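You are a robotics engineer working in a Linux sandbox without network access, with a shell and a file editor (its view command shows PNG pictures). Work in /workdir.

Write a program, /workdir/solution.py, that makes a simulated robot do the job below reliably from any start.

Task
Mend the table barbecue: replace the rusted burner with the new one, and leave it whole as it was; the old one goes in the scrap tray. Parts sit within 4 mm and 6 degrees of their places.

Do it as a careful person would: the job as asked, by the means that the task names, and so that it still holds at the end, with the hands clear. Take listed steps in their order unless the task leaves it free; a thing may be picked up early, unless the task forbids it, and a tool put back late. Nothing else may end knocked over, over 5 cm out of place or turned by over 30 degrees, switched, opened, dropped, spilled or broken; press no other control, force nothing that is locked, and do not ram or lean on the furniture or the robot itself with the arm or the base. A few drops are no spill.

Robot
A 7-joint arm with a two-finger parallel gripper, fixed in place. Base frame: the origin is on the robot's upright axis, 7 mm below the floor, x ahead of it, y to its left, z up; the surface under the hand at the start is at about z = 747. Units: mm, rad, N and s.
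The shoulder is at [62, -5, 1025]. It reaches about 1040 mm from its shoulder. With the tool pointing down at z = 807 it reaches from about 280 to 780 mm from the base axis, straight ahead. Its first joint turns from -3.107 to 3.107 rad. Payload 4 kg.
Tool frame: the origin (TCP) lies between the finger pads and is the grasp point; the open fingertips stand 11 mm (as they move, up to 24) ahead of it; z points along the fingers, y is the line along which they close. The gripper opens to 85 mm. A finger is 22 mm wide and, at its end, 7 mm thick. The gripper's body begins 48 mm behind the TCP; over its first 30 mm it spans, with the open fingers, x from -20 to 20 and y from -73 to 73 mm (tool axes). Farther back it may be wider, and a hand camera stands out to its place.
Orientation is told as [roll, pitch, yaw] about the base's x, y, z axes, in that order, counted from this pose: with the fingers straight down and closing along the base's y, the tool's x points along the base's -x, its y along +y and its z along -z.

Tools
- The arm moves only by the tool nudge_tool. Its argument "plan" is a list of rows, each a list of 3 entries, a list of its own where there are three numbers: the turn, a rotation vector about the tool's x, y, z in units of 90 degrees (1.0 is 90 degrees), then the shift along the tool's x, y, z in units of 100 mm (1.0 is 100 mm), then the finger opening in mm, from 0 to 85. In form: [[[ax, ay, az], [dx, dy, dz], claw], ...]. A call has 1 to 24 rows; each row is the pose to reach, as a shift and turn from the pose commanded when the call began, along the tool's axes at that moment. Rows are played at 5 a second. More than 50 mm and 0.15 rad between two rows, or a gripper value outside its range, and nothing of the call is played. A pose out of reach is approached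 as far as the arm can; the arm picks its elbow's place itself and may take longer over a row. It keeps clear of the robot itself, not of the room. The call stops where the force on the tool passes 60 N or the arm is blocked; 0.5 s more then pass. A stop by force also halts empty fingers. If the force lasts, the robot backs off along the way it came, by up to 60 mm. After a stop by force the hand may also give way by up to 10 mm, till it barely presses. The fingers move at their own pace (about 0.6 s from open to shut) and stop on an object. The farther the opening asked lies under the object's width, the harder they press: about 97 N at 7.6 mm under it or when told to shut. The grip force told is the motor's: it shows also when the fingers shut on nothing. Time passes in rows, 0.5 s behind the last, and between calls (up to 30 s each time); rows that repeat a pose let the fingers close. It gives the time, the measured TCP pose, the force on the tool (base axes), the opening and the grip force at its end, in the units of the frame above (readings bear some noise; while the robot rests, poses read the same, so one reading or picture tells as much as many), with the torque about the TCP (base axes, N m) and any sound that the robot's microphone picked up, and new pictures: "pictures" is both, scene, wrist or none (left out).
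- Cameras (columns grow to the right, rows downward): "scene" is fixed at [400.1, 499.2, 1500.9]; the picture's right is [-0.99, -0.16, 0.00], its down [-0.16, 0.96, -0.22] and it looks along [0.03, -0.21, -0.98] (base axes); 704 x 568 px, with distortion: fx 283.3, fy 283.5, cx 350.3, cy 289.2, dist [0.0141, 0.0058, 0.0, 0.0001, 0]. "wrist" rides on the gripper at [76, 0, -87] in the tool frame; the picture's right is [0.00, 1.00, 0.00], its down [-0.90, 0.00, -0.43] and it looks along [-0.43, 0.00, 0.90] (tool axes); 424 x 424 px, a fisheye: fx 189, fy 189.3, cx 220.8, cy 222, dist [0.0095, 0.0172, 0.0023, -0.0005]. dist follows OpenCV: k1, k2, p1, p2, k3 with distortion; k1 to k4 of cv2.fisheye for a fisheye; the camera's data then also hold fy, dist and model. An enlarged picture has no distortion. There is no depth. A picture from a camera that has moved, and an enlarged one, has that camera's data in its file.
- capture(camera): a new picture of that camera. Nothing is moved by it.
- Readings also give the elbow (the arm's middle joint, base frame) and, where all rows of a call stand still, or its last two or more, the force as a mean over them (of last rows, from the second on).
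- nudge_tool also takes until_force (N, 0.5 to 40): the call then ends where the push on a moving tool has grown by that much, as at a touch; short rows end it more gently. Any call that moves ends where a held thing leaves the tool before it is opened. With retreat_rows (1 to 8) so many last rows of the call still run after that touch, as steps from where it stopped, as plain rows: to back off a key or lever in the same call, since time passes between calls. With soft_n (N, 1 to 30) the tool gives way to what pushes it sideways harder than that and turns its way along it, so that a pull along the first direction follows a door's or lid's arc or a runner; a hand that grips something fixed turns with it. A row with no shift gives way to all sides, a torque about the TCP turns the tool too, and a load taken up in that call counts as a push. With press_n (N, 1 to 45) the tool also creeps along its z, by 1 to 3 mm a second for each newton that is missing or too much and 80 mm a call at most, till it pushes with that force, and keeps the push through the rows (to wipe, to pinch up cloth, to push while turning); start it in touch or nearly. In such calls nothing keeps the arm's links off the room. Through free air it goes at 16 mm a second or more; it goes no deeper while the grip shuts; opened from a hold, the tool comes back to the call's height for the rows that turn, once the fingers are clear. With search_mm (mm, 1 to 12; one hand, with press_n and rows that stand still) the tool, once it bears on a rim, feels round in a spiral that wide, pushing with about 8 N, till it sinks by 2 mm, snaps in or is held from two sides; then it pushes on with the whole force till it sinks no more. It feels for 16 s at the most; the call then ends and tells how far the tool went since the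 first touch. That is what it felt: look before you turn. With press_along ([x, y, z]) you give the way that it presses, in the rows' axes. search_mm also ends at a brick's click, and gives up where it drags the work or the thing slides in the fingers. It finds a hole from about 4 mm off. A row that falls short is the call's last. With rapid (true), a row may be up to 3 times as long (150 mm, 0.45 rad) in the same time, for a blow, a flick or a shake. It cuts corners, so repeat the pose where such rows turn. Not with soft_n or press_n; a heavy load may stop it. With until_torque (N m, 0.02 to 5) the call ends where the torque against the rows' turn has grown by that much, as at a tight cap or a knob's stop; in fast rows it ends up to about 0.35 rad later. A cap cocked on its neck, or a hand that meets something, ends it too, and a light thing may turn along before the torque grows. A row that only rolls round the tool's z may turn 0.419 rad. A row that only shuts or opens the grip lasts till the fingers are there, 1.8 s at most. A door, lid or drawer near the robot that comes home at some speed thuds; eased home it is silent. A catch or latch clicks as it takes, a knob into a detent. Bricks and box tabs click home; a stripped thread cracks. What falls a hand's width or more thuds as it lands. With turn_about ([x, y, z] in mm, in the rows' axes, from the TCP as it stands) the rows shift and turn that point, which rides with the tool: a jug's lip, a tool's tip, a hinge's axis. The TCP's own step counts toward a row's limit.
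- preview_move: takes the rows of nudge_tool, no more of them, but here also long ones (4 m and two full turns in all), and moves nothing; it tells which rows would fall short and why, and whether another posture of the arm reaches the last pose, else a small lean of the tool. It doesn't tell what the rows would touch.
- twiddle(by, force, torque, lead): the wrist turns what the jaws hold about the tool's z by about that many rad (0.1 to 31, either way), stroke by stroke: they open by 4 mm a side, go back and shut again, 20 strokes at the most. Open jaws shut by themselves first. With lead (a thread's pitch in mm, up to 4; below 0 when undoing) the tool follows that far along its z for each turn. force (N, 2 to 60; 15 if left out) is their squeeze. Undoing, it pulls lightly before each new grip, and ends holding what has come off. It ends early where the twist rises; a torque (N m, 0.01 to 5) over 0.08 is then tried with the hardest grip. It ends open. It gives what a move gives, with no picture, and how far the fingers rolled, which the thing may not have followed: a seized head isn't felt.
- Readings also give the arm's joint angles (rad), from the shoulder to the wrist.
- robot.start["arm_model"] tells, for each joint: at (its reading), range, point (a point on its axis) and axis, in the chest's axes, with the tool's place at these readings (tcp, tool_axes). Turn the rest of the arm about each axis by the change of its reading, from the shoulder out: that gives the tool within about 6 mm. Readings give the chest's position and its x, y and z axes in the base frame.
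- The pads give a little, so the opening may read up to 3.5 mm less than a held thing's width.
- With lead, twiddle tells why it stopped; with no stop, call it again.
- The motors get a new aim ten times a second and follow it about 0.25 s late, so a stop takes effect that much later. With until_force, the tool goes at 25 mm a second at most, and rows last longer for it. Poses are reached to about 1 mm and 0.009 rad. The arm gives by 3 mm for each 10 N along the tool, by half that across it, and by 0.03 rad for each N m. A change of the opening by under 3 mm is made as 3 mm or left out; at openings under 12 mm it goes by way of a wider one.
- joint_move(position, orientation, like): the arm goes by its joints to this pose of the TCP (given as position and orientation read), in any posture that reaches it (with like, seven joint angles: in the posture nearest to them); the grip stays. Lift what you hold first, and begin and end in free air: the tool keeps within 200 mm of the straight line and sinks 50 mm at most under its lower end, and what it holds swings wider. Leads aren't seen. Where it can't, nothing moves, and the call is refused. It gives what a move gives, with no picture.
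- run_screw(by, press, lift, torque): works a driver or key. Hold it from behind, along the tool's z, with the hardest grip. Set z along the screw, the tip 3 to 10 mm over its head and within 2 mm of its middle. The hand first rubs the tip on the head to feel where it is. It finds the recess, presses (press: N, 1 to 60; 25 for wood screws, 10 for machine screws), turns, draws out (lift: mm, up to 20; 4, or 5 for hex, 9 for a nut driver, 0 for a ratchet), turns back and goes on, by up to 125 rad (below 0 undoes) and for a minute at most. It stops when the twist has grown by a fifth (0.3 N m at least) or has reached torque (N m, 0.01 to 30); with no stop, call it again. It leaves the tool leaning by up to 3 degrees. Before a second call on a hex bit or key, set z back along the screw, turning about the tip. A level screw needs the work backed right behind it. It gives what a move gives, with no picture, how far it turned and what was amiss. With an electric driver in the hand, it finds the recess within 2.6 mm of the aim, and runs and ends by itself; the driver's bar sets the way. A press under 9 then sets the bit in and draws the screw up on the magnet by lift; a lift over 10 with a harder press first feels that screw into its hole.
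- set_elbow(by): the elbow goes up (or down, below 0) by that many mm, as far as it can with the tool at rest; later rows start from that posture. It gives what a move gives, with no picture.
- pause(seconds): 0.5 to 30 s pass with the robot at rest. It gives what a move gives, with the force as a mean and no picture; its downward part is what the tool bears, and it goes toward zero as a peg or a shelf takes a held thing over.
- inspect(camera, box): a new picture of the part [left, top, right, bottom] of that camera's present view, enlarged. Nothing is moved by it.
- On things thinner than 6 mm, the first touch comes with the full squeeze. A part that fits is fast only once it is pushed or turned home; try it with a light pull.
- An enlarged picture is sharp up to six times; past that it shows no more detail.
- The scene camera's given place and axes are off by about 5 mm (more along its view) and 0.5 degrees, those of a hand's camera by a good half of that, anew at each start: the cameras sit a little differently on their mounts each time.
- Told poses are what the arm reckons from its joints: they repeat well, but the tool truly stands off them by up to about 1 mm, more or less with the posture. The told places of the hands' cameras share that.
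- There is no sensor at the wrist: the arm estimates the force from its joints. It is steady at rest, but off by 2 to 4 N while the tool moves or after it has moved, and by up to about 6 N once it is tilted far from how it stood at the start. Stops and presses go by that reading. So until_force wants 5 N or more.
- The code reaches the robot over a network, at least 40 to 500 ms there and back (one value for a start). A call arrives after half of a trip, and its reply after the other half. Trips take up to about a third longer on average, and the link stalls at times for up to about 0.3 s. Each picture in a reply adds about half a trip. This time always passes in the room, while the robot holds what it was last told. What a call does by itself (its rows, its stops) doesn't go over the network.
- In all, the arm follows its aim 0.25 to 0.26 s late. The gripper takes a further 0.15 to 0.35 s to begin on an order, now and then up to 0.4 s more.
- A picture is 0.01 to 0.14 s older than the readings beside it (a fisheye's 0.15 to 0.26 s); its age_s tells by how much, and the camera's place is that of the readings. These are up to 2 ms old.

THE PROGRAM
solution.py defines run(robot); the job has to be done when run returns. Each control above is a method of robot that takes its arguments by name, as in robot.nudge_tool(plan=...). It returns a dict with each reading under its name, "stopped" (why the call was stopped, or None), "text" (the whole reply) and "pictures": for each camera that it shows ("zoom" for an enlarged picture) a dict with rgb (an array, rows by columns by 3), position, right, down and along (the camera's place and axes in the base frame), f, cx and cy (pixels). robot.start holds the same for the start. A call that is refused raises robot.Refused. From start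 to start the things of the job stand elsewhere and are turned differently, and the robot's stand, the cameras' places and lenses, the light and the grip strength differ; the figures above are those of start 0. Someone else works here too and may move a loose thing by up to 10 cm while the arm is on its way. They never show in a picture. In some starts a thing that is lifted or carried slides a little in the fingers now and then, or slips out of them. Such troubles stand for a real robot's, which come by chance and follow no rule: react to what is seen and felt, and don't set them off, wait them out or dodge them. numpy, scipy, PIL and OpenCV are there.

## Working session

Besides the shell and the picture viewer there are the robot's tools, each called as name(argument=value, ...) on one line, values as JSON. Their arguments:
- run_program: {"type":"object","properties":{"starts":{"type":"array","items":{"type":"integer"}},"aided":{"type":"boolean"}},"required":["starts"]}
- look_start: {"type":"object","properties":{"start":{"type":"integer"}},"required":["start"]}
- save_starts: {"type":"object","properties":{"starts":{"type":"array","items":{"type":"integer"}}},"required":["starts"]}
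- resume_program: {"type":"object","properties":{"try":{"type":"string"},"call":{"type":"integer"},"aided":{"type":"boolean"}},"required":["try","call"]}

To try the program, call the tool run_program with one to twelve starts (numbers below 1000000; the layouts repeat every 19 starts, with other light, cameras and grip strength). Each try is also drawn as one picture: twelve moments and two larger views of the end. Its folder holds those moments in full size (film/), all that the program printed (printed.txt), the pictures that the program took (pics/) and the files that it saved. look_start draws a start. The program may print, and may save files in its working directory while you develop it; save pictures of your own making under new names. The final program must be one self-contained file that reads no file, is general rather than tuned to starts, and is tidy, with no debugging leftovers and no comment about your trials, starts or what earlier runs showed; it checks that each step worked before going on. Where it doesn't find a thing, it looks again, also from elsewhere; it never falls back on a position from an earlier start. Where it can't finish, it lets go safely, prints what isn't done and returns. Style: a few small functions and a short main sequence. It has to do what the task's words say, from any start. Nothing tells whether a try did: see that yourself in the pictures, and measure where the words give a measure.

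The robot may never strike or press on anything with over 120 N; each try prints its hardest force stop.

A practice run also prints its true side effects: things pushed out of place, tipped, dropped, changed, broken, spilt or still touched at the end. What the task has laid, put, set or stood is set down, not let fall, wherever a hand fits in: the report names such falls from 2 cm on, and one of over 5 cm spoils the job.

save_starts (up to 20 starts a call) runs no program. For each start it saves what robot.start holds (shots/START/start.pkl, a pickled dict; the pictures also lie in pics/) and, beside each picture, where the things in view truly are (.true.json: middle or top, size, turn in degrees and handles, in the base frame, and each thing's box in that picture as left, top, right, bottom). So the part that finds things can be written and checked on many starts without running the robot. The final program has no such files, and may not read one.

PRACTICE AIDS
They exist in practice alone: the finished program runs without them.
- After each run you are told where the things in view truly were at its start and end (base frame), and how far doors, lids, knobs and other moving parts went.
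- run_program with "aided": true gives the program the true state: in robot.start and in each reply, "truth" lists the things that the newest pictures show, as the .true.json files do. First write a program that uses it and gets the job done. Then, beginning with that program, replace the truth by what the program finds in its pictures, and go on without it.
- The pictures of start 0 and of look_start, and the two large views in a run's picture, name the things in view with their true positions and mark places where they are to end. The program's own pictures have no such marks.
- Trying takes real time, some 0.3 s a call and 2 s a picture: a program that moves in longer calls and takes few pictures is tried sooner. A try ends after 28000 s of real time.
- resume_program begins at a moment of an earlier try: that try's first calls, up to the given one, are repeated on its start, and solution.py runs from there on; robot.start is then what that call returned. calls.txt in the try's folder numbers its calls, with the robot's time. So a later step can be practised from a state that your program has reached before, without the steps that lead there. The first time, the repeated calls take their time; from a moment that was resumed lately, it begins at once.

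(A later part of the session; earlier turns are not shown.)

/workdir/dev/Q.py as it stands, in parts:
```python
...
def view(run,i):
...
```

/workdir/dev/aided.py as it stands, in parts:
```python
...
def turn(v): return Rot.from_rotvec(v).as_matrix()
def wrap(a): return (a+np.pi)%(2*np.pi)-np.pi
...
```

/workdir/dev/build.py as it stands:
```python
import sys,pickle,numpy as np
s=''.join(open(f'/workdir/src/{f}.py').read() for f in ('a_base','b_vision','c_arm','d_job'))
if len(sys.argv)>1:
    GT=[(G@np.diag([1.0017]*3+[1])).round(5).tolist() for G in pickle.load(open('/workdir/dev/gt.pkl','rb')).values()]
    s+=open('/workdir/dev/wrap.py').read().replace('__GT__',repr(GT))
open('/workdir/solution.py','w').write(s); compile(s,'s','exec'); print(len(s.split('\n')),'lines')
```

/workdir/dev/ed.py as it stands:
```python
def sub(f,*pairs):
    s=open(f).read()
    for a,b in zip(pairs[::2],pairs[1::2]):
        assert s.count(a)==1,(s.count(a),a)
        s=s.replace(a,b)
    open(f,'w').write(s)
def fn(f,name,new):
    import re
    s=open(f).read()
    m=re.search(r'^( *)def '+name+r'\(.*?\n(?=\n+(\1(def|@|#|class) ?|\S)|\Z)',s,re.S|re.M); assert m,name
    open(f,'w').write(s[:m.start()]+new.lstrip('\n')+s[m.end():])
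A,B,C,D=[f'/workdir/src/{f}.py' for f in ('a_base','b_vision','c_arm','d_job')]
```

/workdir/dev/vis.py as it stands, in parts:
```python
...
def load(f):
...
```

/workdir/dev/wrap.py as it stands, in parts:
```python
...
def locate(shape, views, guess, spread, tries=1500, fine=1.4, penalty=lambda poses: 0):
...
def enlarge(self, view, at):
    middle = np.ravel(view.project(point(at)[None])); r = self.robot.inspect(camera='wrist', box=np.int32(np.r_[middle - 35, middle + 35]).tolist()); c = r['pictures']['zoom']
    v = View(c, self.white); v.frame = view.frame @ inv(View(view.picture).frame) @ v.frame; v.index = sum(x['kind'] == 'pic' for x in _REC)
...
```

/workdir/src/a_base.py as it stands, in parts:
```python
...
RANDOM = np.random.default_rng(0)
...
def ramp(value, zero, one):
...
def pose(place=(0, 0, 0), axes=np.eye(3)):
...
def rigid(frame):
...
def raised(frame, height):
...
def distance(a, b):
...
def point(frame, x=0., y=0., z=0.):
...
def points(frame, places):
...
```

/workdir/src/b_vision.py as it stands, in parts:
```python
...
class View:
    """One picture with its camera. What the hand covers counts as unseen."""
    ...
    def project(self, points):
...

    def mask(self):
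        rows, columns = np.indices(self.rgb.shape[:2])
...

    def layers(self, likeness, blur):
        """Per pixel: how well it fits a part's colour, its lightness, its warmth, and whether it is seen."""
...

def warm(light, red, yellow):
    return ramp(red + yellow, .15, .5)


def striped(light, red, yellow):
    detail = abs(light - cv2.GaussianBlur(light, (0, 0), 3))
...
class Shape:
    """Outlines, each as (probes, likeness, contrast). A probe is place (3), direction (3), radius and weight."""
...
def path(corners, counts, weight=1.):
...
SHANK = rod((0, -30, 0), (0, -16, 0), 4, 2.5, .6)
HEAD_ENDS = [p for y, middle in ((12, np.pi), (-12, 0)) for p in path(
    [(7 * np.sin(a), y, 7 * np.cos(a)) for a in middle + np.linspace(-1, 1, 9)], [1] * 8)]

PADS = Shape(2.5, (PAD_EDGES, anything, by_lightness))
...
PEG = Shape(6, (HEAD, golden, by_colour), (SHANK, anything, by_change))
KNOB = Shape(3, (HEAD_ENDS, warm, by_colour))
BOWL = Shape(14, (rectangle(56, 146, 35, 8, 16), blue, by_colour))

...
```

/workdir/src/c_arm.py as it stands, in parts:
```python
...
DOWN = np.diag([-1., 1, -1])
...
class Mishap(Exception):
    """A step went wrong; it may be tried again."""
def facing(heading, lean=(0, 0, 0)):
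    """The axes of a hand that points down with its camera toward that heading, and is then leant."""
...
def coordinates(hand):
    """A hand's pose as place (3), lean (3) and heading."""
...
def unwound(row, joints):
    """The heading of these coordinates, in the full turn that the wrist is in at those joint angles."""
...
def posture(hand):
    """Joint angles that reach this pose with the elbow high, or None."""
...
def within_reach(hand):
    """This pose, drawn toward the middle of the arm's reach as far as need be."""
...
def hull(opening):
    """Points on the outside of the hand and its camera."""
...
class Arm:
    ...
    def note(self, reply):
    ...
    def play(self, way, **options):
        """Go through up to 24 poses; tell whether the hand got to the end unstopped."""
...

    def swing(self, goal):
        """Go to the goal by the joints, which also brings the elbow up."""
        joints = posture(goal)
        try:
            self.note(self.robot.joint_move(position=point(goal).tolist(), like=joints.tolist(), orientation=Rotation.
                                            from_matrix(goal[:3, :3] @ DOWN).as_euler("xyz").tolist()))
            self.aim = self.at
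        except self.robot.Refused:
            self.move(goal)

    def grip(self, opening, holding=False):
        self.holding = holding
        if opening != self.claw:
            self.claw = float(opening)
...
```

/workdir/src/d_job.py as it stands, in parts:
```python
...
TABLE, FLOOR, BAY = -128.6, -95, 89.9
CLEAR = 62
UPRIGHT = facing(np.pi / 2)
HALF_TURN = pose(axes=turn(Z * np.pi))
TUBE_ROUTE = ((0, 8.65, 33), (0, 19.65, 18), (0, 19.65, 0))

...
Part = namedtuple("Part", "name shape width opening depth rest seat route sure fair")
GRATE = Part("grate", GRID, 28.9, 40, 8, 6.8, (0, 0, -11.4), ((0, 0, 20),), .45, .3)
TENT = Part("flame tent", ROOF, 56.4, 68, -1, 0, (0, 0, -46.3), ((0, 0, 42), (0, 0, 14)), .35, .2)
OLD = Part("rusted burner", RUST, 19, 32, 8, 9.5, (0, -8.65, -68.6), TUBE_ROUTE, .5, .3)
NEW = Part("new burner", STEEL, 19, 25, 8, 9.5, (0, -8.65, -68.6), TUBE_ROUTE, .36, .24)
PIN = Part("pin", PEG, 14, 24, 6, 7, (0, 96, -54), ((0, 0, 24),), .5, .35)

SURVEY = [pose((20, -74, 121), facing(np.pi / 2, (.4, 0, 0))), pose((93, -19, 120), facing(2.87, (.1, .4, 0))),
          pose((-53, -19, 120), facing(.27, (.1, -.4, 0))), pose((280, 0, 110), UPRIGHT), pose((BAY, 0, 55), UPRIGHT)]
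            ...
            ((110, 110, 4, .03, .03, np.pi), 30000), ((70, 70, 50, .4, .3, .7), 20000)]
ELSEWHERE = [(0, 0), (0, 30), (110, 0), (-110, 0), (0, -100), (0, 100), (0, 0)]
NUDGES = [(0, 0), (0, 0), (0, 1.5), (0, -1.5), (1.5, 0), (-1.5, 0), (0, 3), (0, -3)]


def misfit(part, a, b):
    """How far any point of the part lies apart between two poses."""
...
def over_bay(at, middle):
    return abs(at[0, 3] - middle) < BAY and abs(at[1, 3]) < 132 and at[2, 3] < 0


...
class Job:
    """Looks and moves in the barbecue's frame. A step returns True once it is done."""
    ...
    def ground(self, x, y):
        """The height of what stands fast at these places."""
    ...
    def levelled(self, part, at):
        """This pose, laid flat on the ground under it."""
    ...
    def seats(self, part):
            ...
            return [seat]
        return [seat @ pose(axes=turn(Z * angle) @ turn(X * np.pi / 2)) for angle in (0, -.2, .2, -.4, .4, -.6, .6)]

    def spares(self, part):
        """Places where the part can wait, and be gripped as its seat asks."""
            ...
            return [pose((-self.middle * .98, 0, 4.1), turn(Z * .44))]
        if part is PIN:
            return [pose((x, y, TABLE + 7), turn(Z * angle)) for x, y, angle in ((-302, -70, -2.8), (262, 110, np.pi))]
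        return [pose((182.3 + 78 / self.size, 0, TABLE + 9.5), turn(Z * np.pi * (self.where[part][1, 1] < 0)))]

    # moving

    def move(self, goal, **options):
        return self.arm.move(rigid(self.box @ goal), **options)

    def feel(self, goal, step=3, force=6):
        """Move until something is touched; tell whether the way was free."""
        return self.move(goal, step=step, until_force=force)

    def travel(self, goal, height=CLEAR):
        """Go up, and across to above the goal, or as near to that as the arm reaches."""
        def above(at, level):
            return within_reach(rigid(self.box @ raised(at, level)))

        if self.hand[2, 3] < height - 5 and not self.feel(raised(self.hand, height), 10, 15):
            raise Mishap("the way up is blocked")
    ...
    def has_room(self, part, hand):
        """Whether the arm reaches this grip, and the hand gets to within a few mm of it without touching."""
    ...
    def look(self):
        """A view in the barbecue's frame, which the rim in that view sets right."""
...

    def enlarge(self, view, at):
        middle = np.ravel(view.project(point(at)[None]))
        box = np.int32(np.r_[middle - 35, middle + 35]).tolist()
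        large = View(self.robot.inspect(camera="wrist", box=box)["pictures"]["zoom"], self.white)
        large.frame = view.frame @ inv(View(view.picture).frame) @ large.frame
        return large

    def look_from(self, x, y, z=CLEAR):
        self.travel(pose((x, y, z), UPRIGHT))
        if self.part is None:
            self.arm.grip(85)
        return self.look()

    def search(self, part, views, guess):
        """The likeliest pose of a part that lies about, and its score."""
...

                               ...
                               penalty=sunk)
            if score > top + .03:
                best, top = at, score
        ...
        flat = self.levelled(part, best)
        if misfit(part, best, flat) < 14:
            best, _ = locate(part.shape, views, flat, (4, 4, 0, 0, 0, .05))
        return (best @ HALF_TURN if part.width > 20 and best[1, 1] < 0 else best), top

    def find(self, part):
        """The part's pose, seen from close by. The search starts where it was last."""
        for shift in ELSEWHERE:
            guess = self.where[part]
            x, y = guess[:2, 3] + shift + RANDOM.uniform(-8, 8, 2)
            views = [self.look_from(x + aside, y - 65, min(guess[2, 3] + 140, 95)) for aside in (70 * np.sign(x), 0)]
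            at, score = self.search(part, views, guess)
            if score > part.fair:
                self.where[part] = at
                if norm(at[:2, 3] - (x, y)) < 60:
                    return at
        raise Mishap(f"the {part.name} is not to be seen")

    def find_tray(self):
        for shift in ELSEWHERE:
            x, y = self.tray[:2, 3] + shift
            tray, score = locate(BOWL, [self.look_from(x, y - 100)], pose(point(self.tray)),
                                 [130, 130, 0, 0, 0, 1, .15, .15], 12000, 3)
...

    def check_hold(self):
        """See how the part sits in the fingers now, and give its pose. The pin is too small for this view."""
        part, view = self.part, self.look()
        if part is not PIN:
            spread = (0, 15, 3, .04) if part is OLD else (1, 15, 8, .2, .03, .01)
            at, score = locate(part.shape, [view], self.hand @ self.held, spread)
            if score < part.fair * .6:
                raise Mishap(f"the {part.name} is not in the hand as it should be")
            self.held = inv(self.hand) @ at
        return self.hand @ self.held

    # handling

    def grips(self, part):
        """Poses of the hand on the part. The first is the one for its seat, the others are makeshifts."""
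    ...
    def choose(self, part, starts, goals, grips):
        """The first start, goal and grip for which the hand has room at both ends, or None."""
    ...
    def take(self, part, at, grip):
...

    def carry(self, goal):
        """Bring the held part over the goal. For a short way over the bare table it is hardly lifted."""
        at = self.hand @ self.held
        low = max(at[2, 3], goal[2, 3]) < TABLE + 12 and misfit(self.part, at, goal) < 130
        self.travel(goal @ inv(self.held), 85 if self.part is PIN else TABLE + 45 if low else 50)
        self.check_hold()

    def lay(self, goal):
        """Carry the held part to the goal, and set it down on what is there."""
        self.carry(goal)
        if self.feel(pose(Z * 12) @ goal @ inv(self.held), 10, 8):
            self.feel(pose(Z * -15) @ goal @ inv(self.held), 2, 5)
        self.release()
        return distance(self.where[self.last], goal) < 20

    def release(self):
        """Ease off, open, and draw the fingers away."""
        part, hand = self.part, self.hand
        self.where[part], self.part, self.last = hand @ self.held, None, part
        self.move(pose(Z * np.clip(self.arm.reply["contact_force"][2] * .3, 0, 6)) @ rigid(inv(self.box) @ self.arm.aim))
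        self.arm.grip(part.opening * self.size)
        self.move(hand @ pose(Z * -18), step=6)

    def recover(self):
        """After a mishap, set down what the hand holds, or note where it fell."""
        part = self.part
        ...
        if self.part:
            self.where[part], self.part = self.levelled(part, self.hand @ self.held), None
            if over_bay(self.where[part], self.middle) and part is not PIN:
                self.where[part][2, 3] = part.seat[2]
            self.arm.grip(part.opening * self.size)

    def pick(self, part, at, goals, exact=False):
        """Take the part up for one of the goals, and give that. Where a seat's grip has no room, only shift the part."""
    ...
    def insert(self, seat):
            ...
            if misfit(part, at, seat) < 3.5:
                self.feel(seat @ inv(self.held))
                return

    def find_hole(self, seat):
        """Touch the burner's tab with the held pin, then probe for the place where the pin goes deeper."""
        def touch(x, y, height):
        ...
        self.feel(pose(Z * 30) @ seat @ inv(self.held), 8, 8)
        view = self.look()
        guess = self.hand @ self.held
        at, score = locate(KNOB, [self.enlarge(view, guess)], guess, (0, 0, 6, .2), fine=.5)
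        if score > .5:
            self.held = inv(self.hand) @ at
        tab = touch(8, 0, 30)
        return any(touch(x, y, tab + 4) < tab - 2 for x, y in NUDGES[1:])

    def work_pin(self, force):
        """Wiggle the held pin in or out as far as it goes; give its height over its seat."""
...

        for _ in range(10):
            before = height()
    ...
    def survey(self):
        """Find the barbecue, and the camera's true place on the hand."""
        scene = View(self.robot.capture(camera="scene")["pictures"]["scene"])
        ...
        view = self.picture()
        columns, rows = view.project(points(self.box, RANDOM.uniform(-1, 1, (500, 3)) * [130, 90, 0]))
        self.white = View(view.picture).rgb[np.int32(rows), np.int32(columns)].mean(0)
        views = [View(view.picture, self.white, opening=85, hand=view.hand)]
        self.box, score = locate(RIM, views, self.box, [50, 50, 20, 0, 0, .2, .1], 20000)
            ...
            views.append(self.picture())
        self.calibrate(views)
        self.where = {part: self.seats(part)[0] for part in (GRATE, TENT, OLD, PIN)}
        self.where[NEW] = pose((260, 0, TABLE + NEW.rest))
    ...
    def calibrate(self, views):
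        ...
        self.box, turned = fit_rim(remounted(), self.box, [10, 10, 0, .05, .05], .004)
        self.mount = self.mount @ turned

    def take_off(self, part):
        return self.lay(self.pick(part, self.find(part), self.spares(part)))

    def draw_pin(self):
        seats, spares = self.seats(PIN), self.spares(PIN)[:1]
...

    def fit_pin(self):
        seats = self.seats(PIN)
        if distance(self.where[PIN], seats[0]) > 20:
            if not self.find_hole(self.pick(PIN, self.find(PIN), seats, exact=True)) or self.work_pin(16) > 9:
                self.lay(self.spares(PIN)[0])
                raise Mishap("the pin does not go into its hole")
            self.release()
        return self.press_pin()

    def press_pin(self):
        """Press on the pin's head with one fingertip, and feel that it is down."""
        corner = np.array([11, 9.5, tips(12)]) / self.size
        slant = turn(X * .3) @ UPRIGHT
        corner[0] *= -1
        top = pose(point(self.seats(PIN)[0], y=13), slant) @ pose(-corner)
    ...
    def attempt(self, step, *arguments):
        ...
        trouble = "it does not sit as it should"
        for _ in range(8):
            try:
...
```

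```bash
cd /workdir/dev && cat > t8.py <<'E'
from Q import *
GT={n:G@np.diag([1.0017]*3+[1]) for n,G in pickle.load(open('/workdir/dev/gt.pkl','rb')).items()}
class R: pass
xs=[-450,-400,-350,-300,-250,-225,-205]; ys=[120,60,0,-70,-140,-200]
res=[]
for tw,rm in ((0,),.54),((0,.3,-.3),.54),((0,.35,-.35,.7,-.7),.54):
  T=np.zeros((len(ys),len(xs))); rng=np.random.default_rng(1)
  for n in range(19):
    r=R(); r.start=pickle.load(open(f'/workdir/shots/{n}/start.pkl','rb')); j=Job(r); j.box=GT[n]; g=j.grips(PIN)
    for (a,y),(b,x) in product(enumerate(ys),enumerate(xs)):
        at=pose((x,y,TABLE+7),turn(Z*rng.uniform(-3.14,3.14)))
        T[a,b]+=not any(j.has_room(PIN,at@pose(axes=turn(Z*t))@k) for t in tw for k in g)
  res+=[ys,T]
print(xs); print(np.column_stack(res).astype(int))
for park in (-320,-95,-2.9),(-310,-110,-2.9),(-310,-110,-3.1):
  out=[]
  for n in range(19):
    j.box=GT[n]; g=j.grips(PIN)[0]; h=raised(pose((*park[:2],TABLE+7),turn(Z*park[2]))@g,TABLE+62)
    hs=[h@pose(axes=turn(Z*a)) for a in np.linspace(-np.pi,np.pi,25)]
    P=np.vstack([points(k,hull(14)/j.size) for k in hs]); gap=np.maximum.reduce([-182.3-P[:,0],-137-P[:,1],P[:,2]]).min()
    q=[posture(rigid(j.box@k)) for k in (h,hs[0],raised(hs[0],85))]
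    out.append(f"{gap:.0f}:"+'/'.join('None' if a is None else f'{a[6]:.1f}' for a in q))
  print(park,*out)
E
time python3 t8.py
```

```text
[-450, -400, -350, -300, -250, -225, -205]
[[ 120    9    5    6    3    8   13   15  120    7    3    4    1    5    9   15  120    6    3    0    1    2    7   12]
 [  60    8    4    1    4    2    7   11   60    4    2    0    2    1    6    7   60    2    0    0    1    1    5    8]
 [   0    3    1    1    0    2    4    6    0    3    0    0    0    0    2    6    0    0    0    0    0    0    2    5]
 [ -70    0    0    0    0    1    1    6  -70    0    0    0    0    0    0    4  -70    0    0    0    0    0    0    1]
 [-140    1    0    0    0    0    0    3 -140    0    0    0    0    0    0    1 -140    0    0    0    0    0    0    0]
 [-200    0    0    0    0    0    0    0 -200    0    0    0    0    0    0    0 -200    0    0    0    0    0    0    0]]
(-320, -95, -2.9) 10:1.0/-2.2/-1.9 17:1.2/-2.0/-1.7 10:1.1/-2.0/-1.8 19:1.2/-1.9/-1.6 12:0.9/-2.2/-1.9 16:1.2/-2.0/-1.7 21:1.0/-2.1/-1.9 16:0.8/-2.4/-2.1 17:1.0/-2.2/-1.8 23:1.1/-2.0/-1.7 17:0.6/-2.5/-2.2 12:0.9/-2.2/-1.9 15:0.9/-2.3/-2.0 10:1.1/-2.0/-1.7 24:0.7/-2.4/-2.1 18:1.0/-2.2/-1.8 15:0.8/-2.3/-2.0 18:0.6/-2.6/-2.2 13:0.9/-2.3/-2.0
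(-310, -110, -2.9) 20:0.9/-2.2/-1.9 15:1.1/-2.0/-1.7 18:1.1/-2.1/-1.8 16:1.2/-2.0/-1.7 17:0.9/-2.3/-1.9 14:1.1/-2.0/-1.8 18:1.0/-2.2/-1.9 14:0.7/-2.4/-2.1 14:0.9/-2.2/-1.9 18:1.0/-2.1/-1.8 15:0.6/-2.6/-2.2 17:0.9/-2.3/-1.9 14:0.8/-2.3/-2.0 18:1.1/-2.1/-1.8 17:0.7/-2.5/-2.1 16:0.9/-2.2/-1.9 14:0.8/-2.4/-2.0 16:0.5/-2.6/-2.2 16:0.8/-2.3/-2.1
(-310, -110, -3.1) 30:0.9/-2.2/-2.0 25:1.1/-2.0/-1.8 28:1.1/-2.1/-1.8 27:1.1/-2.0/-1.7 27:0.9/-2.3/-2.0 25:1.1/-2.0/-1.8 27:1.0/-2.2/-1.9 25:0.7/-2.4/-2.1 25:0.9/-2.2/-1.9 29:1.0/-2.1/-1.8 25:0.6/-2.6/-2.3 27:0.8/-2.3/-2.0 26:0.8/-2.3/-2.1 29:1.1/-2.1/-1.8 31:0.7/-2.5/-2.2 26:0.9/-2.2/-1.9 26:0.8/-2.4/-2.1 26:0.5/-2.6/-2.3 27:0.8/-2.3/-2.1
real	0m15.362s
user	0m15.465s
sys	0m0.056s
```

```bash
cd /workdir/dev && python3 - <<'E'
from ed import *
sub(B,'''def warm(light, red, yellow):
    return ramp(red + yellow, .15, .5)


''','',
'''HEAD_ENDS = [p for y, middle in ((12, np.pi), (-12, 0)) for p in path(
    [(7 * np.sin(a), y, 7 * np.cos(a)) for a in middle + np.linspace(-1, 1, 9)], [1] * 8)]
''','',
'KNOB = Shape(3, (HEAD_ENDS, warm, by_colour))\n','',
'''    def mask(self):''','''    def sample(self, image, places):
        columns, rows = np.int32(self.project(places)).clip(0, min(image.shape[:2]) - 1)
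        return image[rows, columns].mean(0)

    def mask(self):''')
fn(C,'move','''
    def way(self, goals, step):
        """Poses on straight lines through the goals. A big turn takes the way round that the wrist has room for."""
        start, rows = coordinates(self.aim), []
        start[6] = unwound(start, self.reply["joint angles"])
        for goal in goals:
            end = coordinates(goal)
            joints = posture(goal) if abs(wrap(end[6] - start[6])) > .6 else None
            end[6] = start[6] + wrap(end[6] - start[6]) if joints is None else unwound(end, joints)
            count = max(norm((end - start)[:3]) / step, norm((end - start)[3:]) / .11)
            rows.extend(np.linspace(start, end, int(count) + 2))
            start = end
        return np.array([pose(row[:3], facing(row[6], row[3:6])) for row in rows[1:]])

    def move(self, *goals, step=40, **options):
        way = self.way(goals, step)
        return all(self.play(way[i:i + 24], **options) for i in range(0, len(way), 24))
''')
fn(C,'swing','''
    def swing(self, goal):
        """Go to the goal by the joints, which also brings the elbow up."""
        joints = posture(goal)
        if joints is None:
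            raise Mishap("a place is out of reach")
        angles = Rotation.from_matrix(goal[:3, :3] @ DOWN).as_euler("xyz").tolist()
        try:
            self.note(self.robot.joint_move(position=point(goal).tolist(), orientation=angles, like=joints.tolist()))
            self.aim = self.at
        except self.robot.Refused:
            self.move(goal)
''')
sub(D,'GRID, 28.9, 40, 8, 6.8,','GRID, 28.9, 40, 8, 10.5,',
'((0, 0, 24),), .5, .35)','(), .42, .3)',
'ELSEWHERE = [(0, 0), (0, 30), (110, 0), (-110, 0), (0, -100), (0, 100), (0, 0)]','ELSEWHERE = [(0, 0), (0, 30), (140, 0), (-140, 0), (0, -120), (0, 140), (0, 0)]',
'NUDGES = [(0, 0), (0, 0), (0, 1.5), (0, -1.5), (1.5, 0), (-1.5, 0), (0, 3), (0, -3)]','''NUDGES = [(0, 0), (0, 0), (0, 1.5), (0, -1.5), (1.5, 0), (-1.5, 0), (0, 3), (0, -3)]
PROBINGS = sorted(product((0, 1.5, -1.5), np.arange(-9, 9.1, 1.5)), key=lambda at: abs(at[0]) * 2.5 + abs(at[1]))[:25]''',
'TUBE_ROUTE =','''ON_END = pose(axes=turn(X * np.pi / 2))
PIN_PLACE = pose((-310, -105, TABLE + 7))
PIN_TURN = pose(Z * 40) @ PIN_PLACE @ ON_END
TUBE_ROUTE =''',
"seat @ pose(axes=turn(Z * angle) @ turn(X * np.pi / 2)) for","seat @ pose(axes=turn(Z * angle)) @ ON_END for",
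'''            return [pose((x, y, TABLE + 7), turn(Z * angle)) for x, y, angle in ((-302, -70, -2.8), (262, 110, np.pi))]''',
'''            return [PIN_PLACE @ HALF_TURN @ pose(Z * tilt * 9, turn(X * -tilt) @ turn(Y * roll))
                    for tilt, roll in product((0, .3, .6, .9), (0, .4, -.4))]''',
'''    def move(self, goal, **options):
        return self.arm.move(rigid(self.box @ goal), **options)''','''    def move(self, *goals, **options):
        return self.arm.move(*(rigid(self.box @ goal) for goal in goals), **options)''',
'''        return self.move(goal, step=step, until_force=force)
''','''        return self.move(goal, step=step, until_force=force)

    def skim(self, goal):
        """Go to the goal at its own height, if the hand has room all the way; tell whether it got there."""
        self.move(raised(self.hand, goal[2, 3]), step=10)
        way = inv(self.box) @ self.arm.way([rigid(self.box @ goal)], 20)
        return all(self.has_room(self.part, rigid(hand)) for hand in way) and self.feel(goal, 10, 12)
''')
fn(D,'travel','''
    def travel(self, goal, height=CLEAR, then=()):
        """Go up, and across to above the goal, or as near to that as the arm reaches."""
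        def above(at, level):
            return within_reach(rigid(self.box @ raised(at, level)))

        up = rigid(self.box @ raised(self.hand, 20))
        if self.part is None and np.trace((inv(self.hand) @ goal)[:3, :3]) < 2.6:
            self.arm.move(up, above(self.hand, 130))
            self.arm.swing(above(goal, 130))
            up = self.arm.at
        if not self.arm.move(up, above(self.hand, height), above(goal, height), *(rigid(self.box @ at) for at in then)):
            raise Mishap("the arm did not get there")
''')
fn(D,'enlarge','''
    def enlarge(self, view, at):
        middle = np.ravel(view.project(point(at)[None])).clip(36, len(view.rgb) - 36)
        box = np.int32(np.r_[middle - 35, middle + 35]).tolist()
        large = View(self.robot.inspect(camera="wrist", box=box)["pictures"]["zoom"], self.white)
        large.frame = view.frame @ inv(View(view.picture).frame) @ large.frame
        return large
''')
sub(D,"self.travel(pose((x, y, z), UPRIGHT))","self.travel(pose((x, np.clip(y, -170, 110), z), UPRIGHT))",
'''            if score > top + .03:''','''            if score > top + .04:''',
'''        if misfit(part, best, flat) < 14:
            best, _ = locate(part.shape, views, flat, (4, 4, 0, 0, 0, .05))
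''','''        if part is PIN:
            large = [self.enlarge(views[-1], best)]
            best, _ = max((locate(PEG, large, at @ flip, (8, 8, 0, 0, 0, .3), fine=.7) for at, flip in product(
                [flat] + [best] * over_bay(best, self.middle), (np.eye(4), HALF_TURN))), key=lambda fit: fit[1])
        elif misfit(part, best, flat) < 14:
            at, score = locate(part.shape, views, flat, (4, 4, 0, 0, 0, .05))
            best = at if score > top * .85 else best
''',
"return abs(at[0, 3] - middle) < BAY and abs(at[1, 3]) < 132 and at[2, 3] < 0","return bool(abs(at[0, 3] - middle) < BAY and abs(at[1, 3]) < 132 and at[2, 3] < 0)")
fn(D,'find','''
    def find(self, part):
        """The part's pose, seen from close by. The search starts where it was last."""
        for shift in ELSEWHERE:
            guess = self.levelled(part, pose((*shift, 0)) @ self.where[part]) if any(shift) else self.where[part]
            for _ in range(3):
                x, y = guess[:2, 3] + RANDOM.uniform(-8, 8, 2)
                height = np.clip(guess[2, 3] + 140, CLEAR, 95)
                views = [self.look_from(x + aside, y - 65, height) for aside in (70 * np.sign(x), 0)]
                guess, score = self.search(part, views, guess)
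                if score < part.fair:
                    break
                self.where[part] = guess
                if norm(guess[:2, 3] - (x, y)) < 60:
                    return guess
        raise Mishap(f"the {part.name} is not to be seen")
''')
sub(D,"[self.look_from(x, y - 100)]","[self.look_from(x, y - 70, 110)]")
fn(D,'check_hold','''
    def check_hold(self):
        """See how the part sits in the fingers now, and give its pose. The fingers hide most of the pin."""
        part = self.part
        if part is not PIN:
            spread = (0, 15, 3, .04) if part is OLD else (1, 15, 8, .2, .03, .01)
            at, score = locate(part.shape, [self.look()], self.hand @ self.held, spread)
            if score < part.fair * .6:
                raise Mishap(f"the {part.name} is not in the hand as it should be")
            self.held = inv(self.hand) @ at
        return self.hand @ self.held
''')
fn(D,'carry','''
    def carry(self, goal):
        """Bring the held part over the goal. For a short way over the bare table it is hardly lifted."""
        at, hand = self.hand @ self.held, goal @ inv(self.held)
        short = max(at[2, 3], goal[2, 3]) < TABLE + 60 and misfit(self.part, at, goal) < 150
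        if short and self.skim(raised(hand, TABLE + 45)):
            return
        if self.part is PIN:
            self.travel(hand, 85, [raised(hand, self.ground(*goal[:2, 3]) + (62 if goal[0, 3] < -200 else 100))])
        else:
            self.travel(hand, 50)
        self.check_hold()
''')
fn(D,'lay','''
    def lay(self, goal):
        """Carry the held part to the goal and set it down; where it meets something early, try farther along."""
        self.carry(goal)
        for along in 0, 0, 6, -6:
            hand = goal @ pose(Y * along) @ inv(self.held)
            if along:
                self.move(raised(hand, self.hand[2, 3] + 6))
            if self.feel(pose(Z * 10) @ hand, 10, 8):
                self.feel(pose(Z * -15) @ hand, 2, 5)
                break
        return distance(self.release(), goal) < 20
''')
fn(D,'release','''
    def release(self):
        """Ease off, open, and draw the fingers away; give the pose that the part is left in."""
        part, hand = self.part, self.hand
        self.where[part], self.part = hand @ self.held, None
        self.arm.move(pose(Z * np.clip(self.arm.reply["contact_force"][2] * .3, 0, 6)) @ self.arm.aim)
        self.arm.grip(part.opening * self.size)
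        self.move(hand @ pose(Z * -18), step=6)
        return self.where[part]
''')
sub(D,'''                self.feel(seat @ inv(self.held))
                return
''','''                self.feel(seat @ inv(self.held))
                return
        raise Mishap(f"the {part.name} does not go in")
''','''        view = self.look()
        guess = self.hand @ self.held
        at, score = locate(KNOB, [self.enlarge(view, guess)], guess, (0, 0, 6, .2), fine=.5)
        if score > .5:
            self.held = inv(self.hand) @ at
        tab = touch(8, 0, 30)
        return any(touch(x, y, tab + 4) < tab - 2 for x, y in NUDGES[1:])''','''        self.look()
        tab = touch(8, 0, 30)
        return any(touch(x, y, tab + 4) < tab - 2 for x, y in PROBINGS)''',
'''        columns, rows = view.project(points(self.box, RANDOM.uniform(-1, 1, (500, 3)) * [130, 90, 0]))
        self.white = View(view.picture).rgb[np.int32(rows), np.int32(columns)].mean(0)
''','''        self.white = view.sample(View(view.picture).rgb, points(self.box, PATCH * [130, 90, 0]))
''',
'''        self.calibrate(views)
''','''        views = self.calibrate(views)
        self.middle = max(-BAY, BAY, key=lambda x: sum(
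            view.sample(view.layers(rusty, 1), points(self.box, PATCH * [60, 100, 0] + [x, 0, -40]))[0] for view in views))
''',
'''        self.mount = self.mount @ turned
''','''        self.mount = self.mount @ turned
        return remounted()
''',
'''"""Find the barbecue, and the camera's true place on the hand."""''','''"""Find the barbecue, the camera's true place on the hand, and the bay that has flakes of rust in it."""''',
'SURVEY = [','PATCH = RANDOM.uniform(-1, 1, (4000, 3))\nSURVEY = [')
fn(D,'draw_pin','''
    def park_pin(self):
        self.carry(PIN_TURN)
        return self.lay(self.spares(PIN)[0])

    def draw_pin(self):
        seats = self.seats(PIN)
        if not self.pinned():
            at = self.find(PIN)
            return not over_bay(at, self.middle) or self.lay(self.pick(PIN, at, self.spares(PIN)))
        plan = self.choose(PIN, seats, [PIN_TURN], self.grips(PIN)[:1])
        if not plan:
            raise Mishap("the pin is out of reach")
        self.take(PIN, plan[0], plan[2])
        if self.work_pin(-12) < 19:
            raise Mishap("the pin does not come out")
        return self.park_pin()
''')
fn(D,'fit_pin','''
    def fit_pin(self):
        if not self.pinned():
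            at = self.find(PIN)
            seat = self.pick(PIN, at, self.seats(PIN), exact=True)
            if distance(at, PIN_PLACE) < 120:
                self.skim(PIN_TURN @ inv(self.held))
            if not self.find_hole(seat) or self.work_pin(16) > 9:
                self.work_pin(-12)
                self.park_pin()
                raise Mishap("the pin does not go into its hole")
            self.release()
        return self.press_pin()
''')
sub(D,'''    # moving
''','''    def pinned(self):
        return distance(self.where[PIN], self.seats(PIN)[0]) < 13

    # moving
''','''            self.where[part], self.part = self.levelled(part, self.hand @ self.held), None
            if over_bay(self.where[part], self.middle) and part is not PIN:
                self.where[part][2, 3] = part.seat[2]
''','''            self.where[part], self.part = self.hand @ self.held, None
            if part is not PIN or not self.pinned():
                self.where[part] = self.levelled(part, self.where[part])
            if over_bay(self.where[part], self.middle) and part is not PIN:
                self.where[part][2, 3] = part.seat[2]
''','for _ in range(8):','for _ in range(10):')
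E
grep -n "levelled\|self.last" ../src/d_job.py | cut -c1-120; sed -i "s/middle = np.ravel(view.project(point(at)\[None\])); r/middle = np.ravel(view.project(point(at)[None])).clip(36, 388); r/" wrap.py; cd ..; python3 dev/build.py dev
```

```text
70:    def levelled(self, part, at):
169:        flat = self.levelled(part, best)
182:            guess = self.levelled(part, pose((*shift, 0)) @ self.where[part]) if any(shift) else self.where[part]
306:                self.where[part] = self.levelled(part, self.where[part])
1089 lines
```

```bash
cd /workdir/dev && python3 - <<'E'
from ed import *
sub(D,"            self.travel(hand, 85, [raised(hand, self.ground(*goal[:2, 3]) + (62 if goal[0, 3] < -200 else 100))])","            self.travel(hand, 85, [hand if goal is PIN_TURN else pose(Z * 45) @ hand])")
E
cd ..; python3 dev/build.py dev
```

```text
1089 lines
```

run_program(starts=[0,10,13,14], aided=true)

```text
start 0: the program ran to its end; ended at 602 s after 297 calls; force stops 0; side effects: none; picture: runs/026_start0/film.png
truly, at the start (base frame, mm): burner middle [190.0, 583.0, 802.0], turned -45.0 degrees; burner middle [415.0, 409.0, 756.0], turned -42.0 degrees; flame tent middle [196.0, 589.0, 833.0], turned -45.0 degrees; flame tent middle [312.0, 473.0, 833.0], turned -45.0 degrees; wire grate middle [196.0, 589.0, 851.0], turned -45.0 degrees; wire grate middle [312.0, 473.0, 851.0], turned -45.0 degrees; scrap top [517.0, 252.0, 751.0], turned -33.0 degrees; scrap tray middle [517.0, 252.0, 764.0], turned -33.0 degrees; second barbecue dial middle [209.0, 370.0, 803.0], turned to 0.0 degrees (shut 0.0, open 90.0); table barbecue middle [250.0, 527.0, 806.0], turned -45.0 degrees
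truly, at the end (base frame, mm): burner middle [306.0, 467.0, 802.0], turned -45.0 degrees; flame tent middle [196.0, 589.0, 833.0], turned -45.0 degrees; flame tent middle [263.0, 515.0, 788.0], turned 134.0 degrees; wire grate middle [196.0, 589.0, 851.0], turned -45.0 degrees; wire grate middle [197.0, 589.0, 863.0], turned -46.0 degrees; burner pin middle [375.0, 535.0, 808.0], turned -37.0 degrees; rusted burner middle [515.0, 252.0, 760.0], turned -33.0 degrees; scrap top [517.0, 252.0, 751.0], turned -33.0 degrees; second barbecue dial middle [209.0, 370.0, 803.0], turned to 0.0 degrees (shut 0.0, open 90.0); table barbecue middle [250.0, 527.0, 806.0], turned -45.0 degrees; first barbecue dial middle [93.0, 486.0, 803.0], turned to 0.0 degrees (shut 0.0, open 90.0); scrap tray middle [517.0, 252.0, 764.0], turned -33.0 degrees; leaflet middle [689.0, 586.0, 876.0], turned -46.0 degrees
truly, parts that move: second barbecue dial turns from 0 (shut) to 90 (open) degrees: 0 at the start, 0 to 0 on the way, 0 at the end; first barbecue dial turns from 0 (shut) to 90 (open) degrees: 0 at the start, 0 to 0 on the way, 0 at the end
251 MISHAP fit new burner : the new burner needs a new grip
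301 fit new burner x 3
418 MISHAP fit flame tent : the part slipped out
439 MISHAP fit flame tent : the fingers missed the flame tent
459 MISHAP fit flame tent : something is in the way to the flame tent
478 MISHAP fit flame tent : something is in the way to the flame tent
498 MISHAP fit flame tent : something is in the way to the flame tent
516 MISHAP fit flame tent : something is in the way to the flame tent
541 MISHAP fit flame tent : the fingers missed the flame tent
561 MISHAP fit flame tent : something is in the way to the flame tent
578 MISHAP fit flame tent : something is in the way to the flame tent
595 MISHAP fit flame tent : something is in the way to the flame tent
596 fit flame tent x 10
Stopped, as something is in the way to the flame tent. Not done: put the flame tent back; put the grate back
602 END grate[-89   1  -2]-1/0 tent[ 19  -5 -84]179/159 burner[ 89  -9 -69]0/0 pin[ 90  97 -62]8/0 burner[ 416  -13 -115]12/0 tray[ 418  -12 -110]12/0

start 10: the program ran to its end; ended at 805 s after 342 calls; force stops 0; side effects: none; picture: runs/026_start10/film.png
truly, at the start (base frame, mm): burner middle [433.0, 244.0, 804.0], turned -90.0 degrees; burner middle [412.0, -89.0, 754.0], turned 104.0 degrees; flame tent middle [441.0, 244.0, 838.0], turned -90.0 degrees; flame tent middle [440.0, 64.0, 838.0], turned -90.0 degrees; wire grate middle [441.0, 244.0, 857.0], turned -90.0 degrees; wire grate middle [440.0, 64.0, 857.0], turned -90.0 degrees; scrap top [391.0, -262.0, 748.0], turned -101.0 degrees; scrap tray middle [391.0, -262.0, 762.0], turned -101.0 degrees; leaflet middle [761.0, -202.0, 873.0], turned -102.0 degrees; second barbecue dial middle [282.0, 66.0, 805.0], turned to -0.0 degrees (shut 0.0, open 90.0)
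truly, at the end (base frame, mm): burner middle [433.0, 244.0, 804.0], turned -90.0 degrees; burner middle [432.0, 64.0, 804.0], turned -91.0 degrees; flame tent middle [441.0, 244.0, 838.0], turned -90.0 degrees; flame tent middle [440.0, 242.0, 888.0], turned -65.0 degrees; wire grate middle [441.0, 244.0, 857.0], turned -90.0 degrees; wire grate middle [443.0, 243.0, 870.0], turned -90.0 degrees; burner pin middle [365.0, 500.0, 751.0], turned 46.0 degrees; rusted burner middle [392.0, -262.0, 758.0], turned -101.0 degrees; scrap top [391.0, -262.0, 748.0], turned -101.0 degrees; second barbecue dial middle [282.0, 66.0, 805.0], turned to 0.0 degrees (shut 0.0, open 90.0); table barbecue middle [434.0, 154.0, 808.0], turned -90.0 degrees; first barbecue dial middle [283.0, 245.0, 805.0], turned to 0.0 degrees (shut 0.0, open 90.0); scrap tray middle [391.0, -262.0, 762.0], turned -101.0 degrees; leaflet middle [761.0, -202.0, 873.0], turned -102.0 degrees
truly, parts that move: second barbecue dial turns from 0 (shut) to 90 (open) degrees: -0 at the start, -0 to -0 on the way, 0 at the end; first barbecue dial turns from 0 (shut) to 90 (open) degrees: -0 at the start, -0 to -0 on the way, 0 at the end
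264 MISHAP fit new burner : the new burner needs a new grip
346 fit new burner x 3
372 MISHAP fit_pin : the fingers missed the pin
431 MISHAP fit_pin : the pin needs a new grip
476 MISHAP fit_pin : the fingers missed the pin
524 MISHAP fit_pin : the fingers missed the pin
567 MISHAP fit_pin : the fingers missed the pin
614 MISHAP fit_pin : the fingers missed the pin
658 MISHAP fit_pin : the fingers missed the pin
701 MISHAP fit_pin : the fingers missed the pin
747 MISHAP fit_pin : the fingers missed the pin
792 MISHAP fit_pin : the fingers missed the pin
795 fit_pin x 10
Stopped, as the fingers missed the pin. Not done: pin the burner; put the flame tent back; put the grate back
804 END grate[-89   2  -3]0/0 tent[-88  -1  15]25/0 burner[ 90  -8 -69]-1/0 pin[-345  -78 -122]136/90 burner[ 416  -46 -115]-11/0 tray[ 416  -47 -111]-11/0

start 13: the program ran to its end; ended at 486 s after 253 calls; force stops 0; side effects: none; picture: runs/026_start13/film.png
truly, at the start (base frame, mm): burner middle [444.0, 475.0, 747.0], turned 139.0 degrees; flame tent middle [168.0, 656.0, 825.0], turned -40.0 degrees; flame tent middle [296.0, 548.0, 825.0], turned -40.0 degrees; wire grate middle [168.0, 656.0, 843.0], turned -40.0 degrees; wire grate middle [296.0, 548.0, 843.0], turned -40.0 degrees; scrap top [524.0, 349.0, 742.0], turned -39.0 degrees; second barbecue dial middle [202.0, 435.0, 795.0], turned to -0.0 degrees (shut 0.0, open 90.0); first barbecue dial middle [73.0, 542.0, 795.0], turned to -0.0 degrees (shut 0.0, open 90.0); table barbecue middle [229.0, 598.0, 798.0], turned -40.0 degrees
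truly, at the end (base frame, mm): flame tent middle [168.0, 656.0, 825.0], turned -40.0 degrees; flame tent middle [297.0, 548.0, 825.0], turned -40.0 degrees; wire grate middle [168.0, 656.0, 843.0], turned -40.0 degrees; wire grate middle [297.0, 549.0, 843.0], turned -40.0 degrees; burner pin middle [354.0, 617.0, 799.0], turned 94.0 degrees; rusted burner middle [524.0, 348.0, 751.0], turned -40.0 degrees; scrap top [524.0, 349.0, 742.0], turned -39.0 degrees; second barbecue dial middle [202.0, 435.0, 795.0], turned to 0.0 degrees (shut 0.0, open 90.0); table barbecue middle [229.0, 598.0, 798.0], turned -40.0 degrees; first barbecue dial middle [73.0, 542.0, 795.0], turned to 0.0 degrees (shut 0.0, open 90.0); scrap tray middle [524.0, 349.0, 756.0], turned -39.0 degrees; leaflet middle [636.0, 654.0, 875.0], turned -47.0 degrees
truly, parts that move: second barbecue dial turns from 0 (shut) to 90 (open) degrees: -0 at the start, -0 to -0 on the way, 0 at the end; first barbecue dial turns from 0 (shut) to 90 (open) degrees: -0 at the start, -0 to -0 on the way, 0 at the end
295 MISHAP fit_pin : the fingers missed the pin
399 fit_pin x 2
486 END grate[ 90   1 -16]-0/0 tent[ 91   0 -35]-0/0 burner[ 90  -9 -68]-0/0 pin[ 90  96 -63]134/0 burner[ 415   -8 -115]-0/0 tray[ 414   -7 -109]1/0

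start 14: the program ran to its end; ended at 286 s after 163 calls; force stops 0; side effects: none; picture: runs/026_start14/film.png
truly, at the start (base frame, mm): burner middle [415.0, 282.0, 811.0], turned -92.0 degrees; burner middle [343.0, -57.0, 756.0], turned -98.0 degrees; flame tent middle [424.0, 282.0, 847.0], turned -92.0 degrees; flame tent middle [418.0, 89.0, 847.0], turned -92.0 degrees; wire grate middle [424.0, 282.0, 868.0], turned -92.0 degrees; wire grate middle [418.0, 89.0, 868.0], turned -92.0 degrees; scrap top [401.0, -189.0, 750.0], turned -92.0 degrees; table barbecue middle [415.0, 186.0, 815.0], turned -92.0 degrees; second barbecue dial middle [249.0, 95.0, 812.0], turned to 0.0 degrees (shut 0.0, open 90.0); scrap tray middle [401.0, -189.0, 765.0], turned -92.0 degrees; leaflet middle [725.0, -194.0, 871.0], turned -92.0 degrees; first barbecue dial middle [255.0, 287.0, 812.0], turned to 0.0 degrees (shut 0.0, open 90.0)
truly, at the end (base frame, mm): burner middle [415.0, 282.0, 811.0], turned -92.0 degrees; burner middle [343.0, -57.0, 756.0], turned -98.0 degrees; flame tent middle [424.0, 282.0, 847.0], turned -92.0 degrees; flame tent middle [424.0, 280.0, 901.0], turned -67.0 degrees; wire grate middle [424.0, 282.0, 868.0], turned -92.0 degrees; wire grate middle [425.0, 280.0, 882.0], turned -92.0 degrees; burner pin middle [330.0, 519.0, 754.0], turned 89.0 degrees; rusted burner middle [401.0, -190.0, 761.0], turned -92.0 degrees; scrap top [401.0, -189.0, 750.0], turned -92.0 degrees; second barbecue dial middle [249.0, 95.0, 812.0], turned to 0.0 degrees (shut 0.0, open 90.0); table barbecue middle [415.0, 186.0, 815.0], turned -92.0 degrees; scrap tray middle [401.0, -189.0, 765.0], turned -92.0 degrees; first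 barbecue dial middle [255.0, 287.0, 812.0], turned to 0.0 degrees (shut 0.0, open 90.0)
truly, parts that move: second barbecue dial turns from 0 (shut) to 90 (open) degrees: 0 at the start, 0 to 0 on the way, 0 at the end; first barbecue dial turns from 0 (shut) to 90 (open) degrees: 0 at the start, 0 to 0 on the way, 0 at the end
214 MISHAP fit new burner : there is no room to grip the new burner
221 MISHAP fit new burner : there is no room to grip the new burner
228 MISHAP fit new burner : there is no room to grip the new burner
235 MISHAP fit new burner : there is no room to grip the new burner
243 MISHAP fit new burner : there is no room to grip the new burner
251 MISHAP fit new burner : there is no room to grip the new burner
257 MISHAP fit new burner : there is no room to grip the new burner
264 MISHAP fit new burner : there is no room to grip the new burner
271 MISHAP fit new burner : there is no room to grip the new burner
277 MISHAP fit new burner : there is no room to grip the new burner
279 fit new burner x 10
Stopped, as there is no room to grip the new burner. Not done: fit the new burner; pin the burner; put the flame tent back; put the grate back
286 END grate[-88   1  -2]-0/0 tent[-88   0  15]25/0 burner[ 228  -66 -120]-6/0 burner[ 351   -8 -115]-0/0 tray[ 350   -8 -111]-0/0
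```

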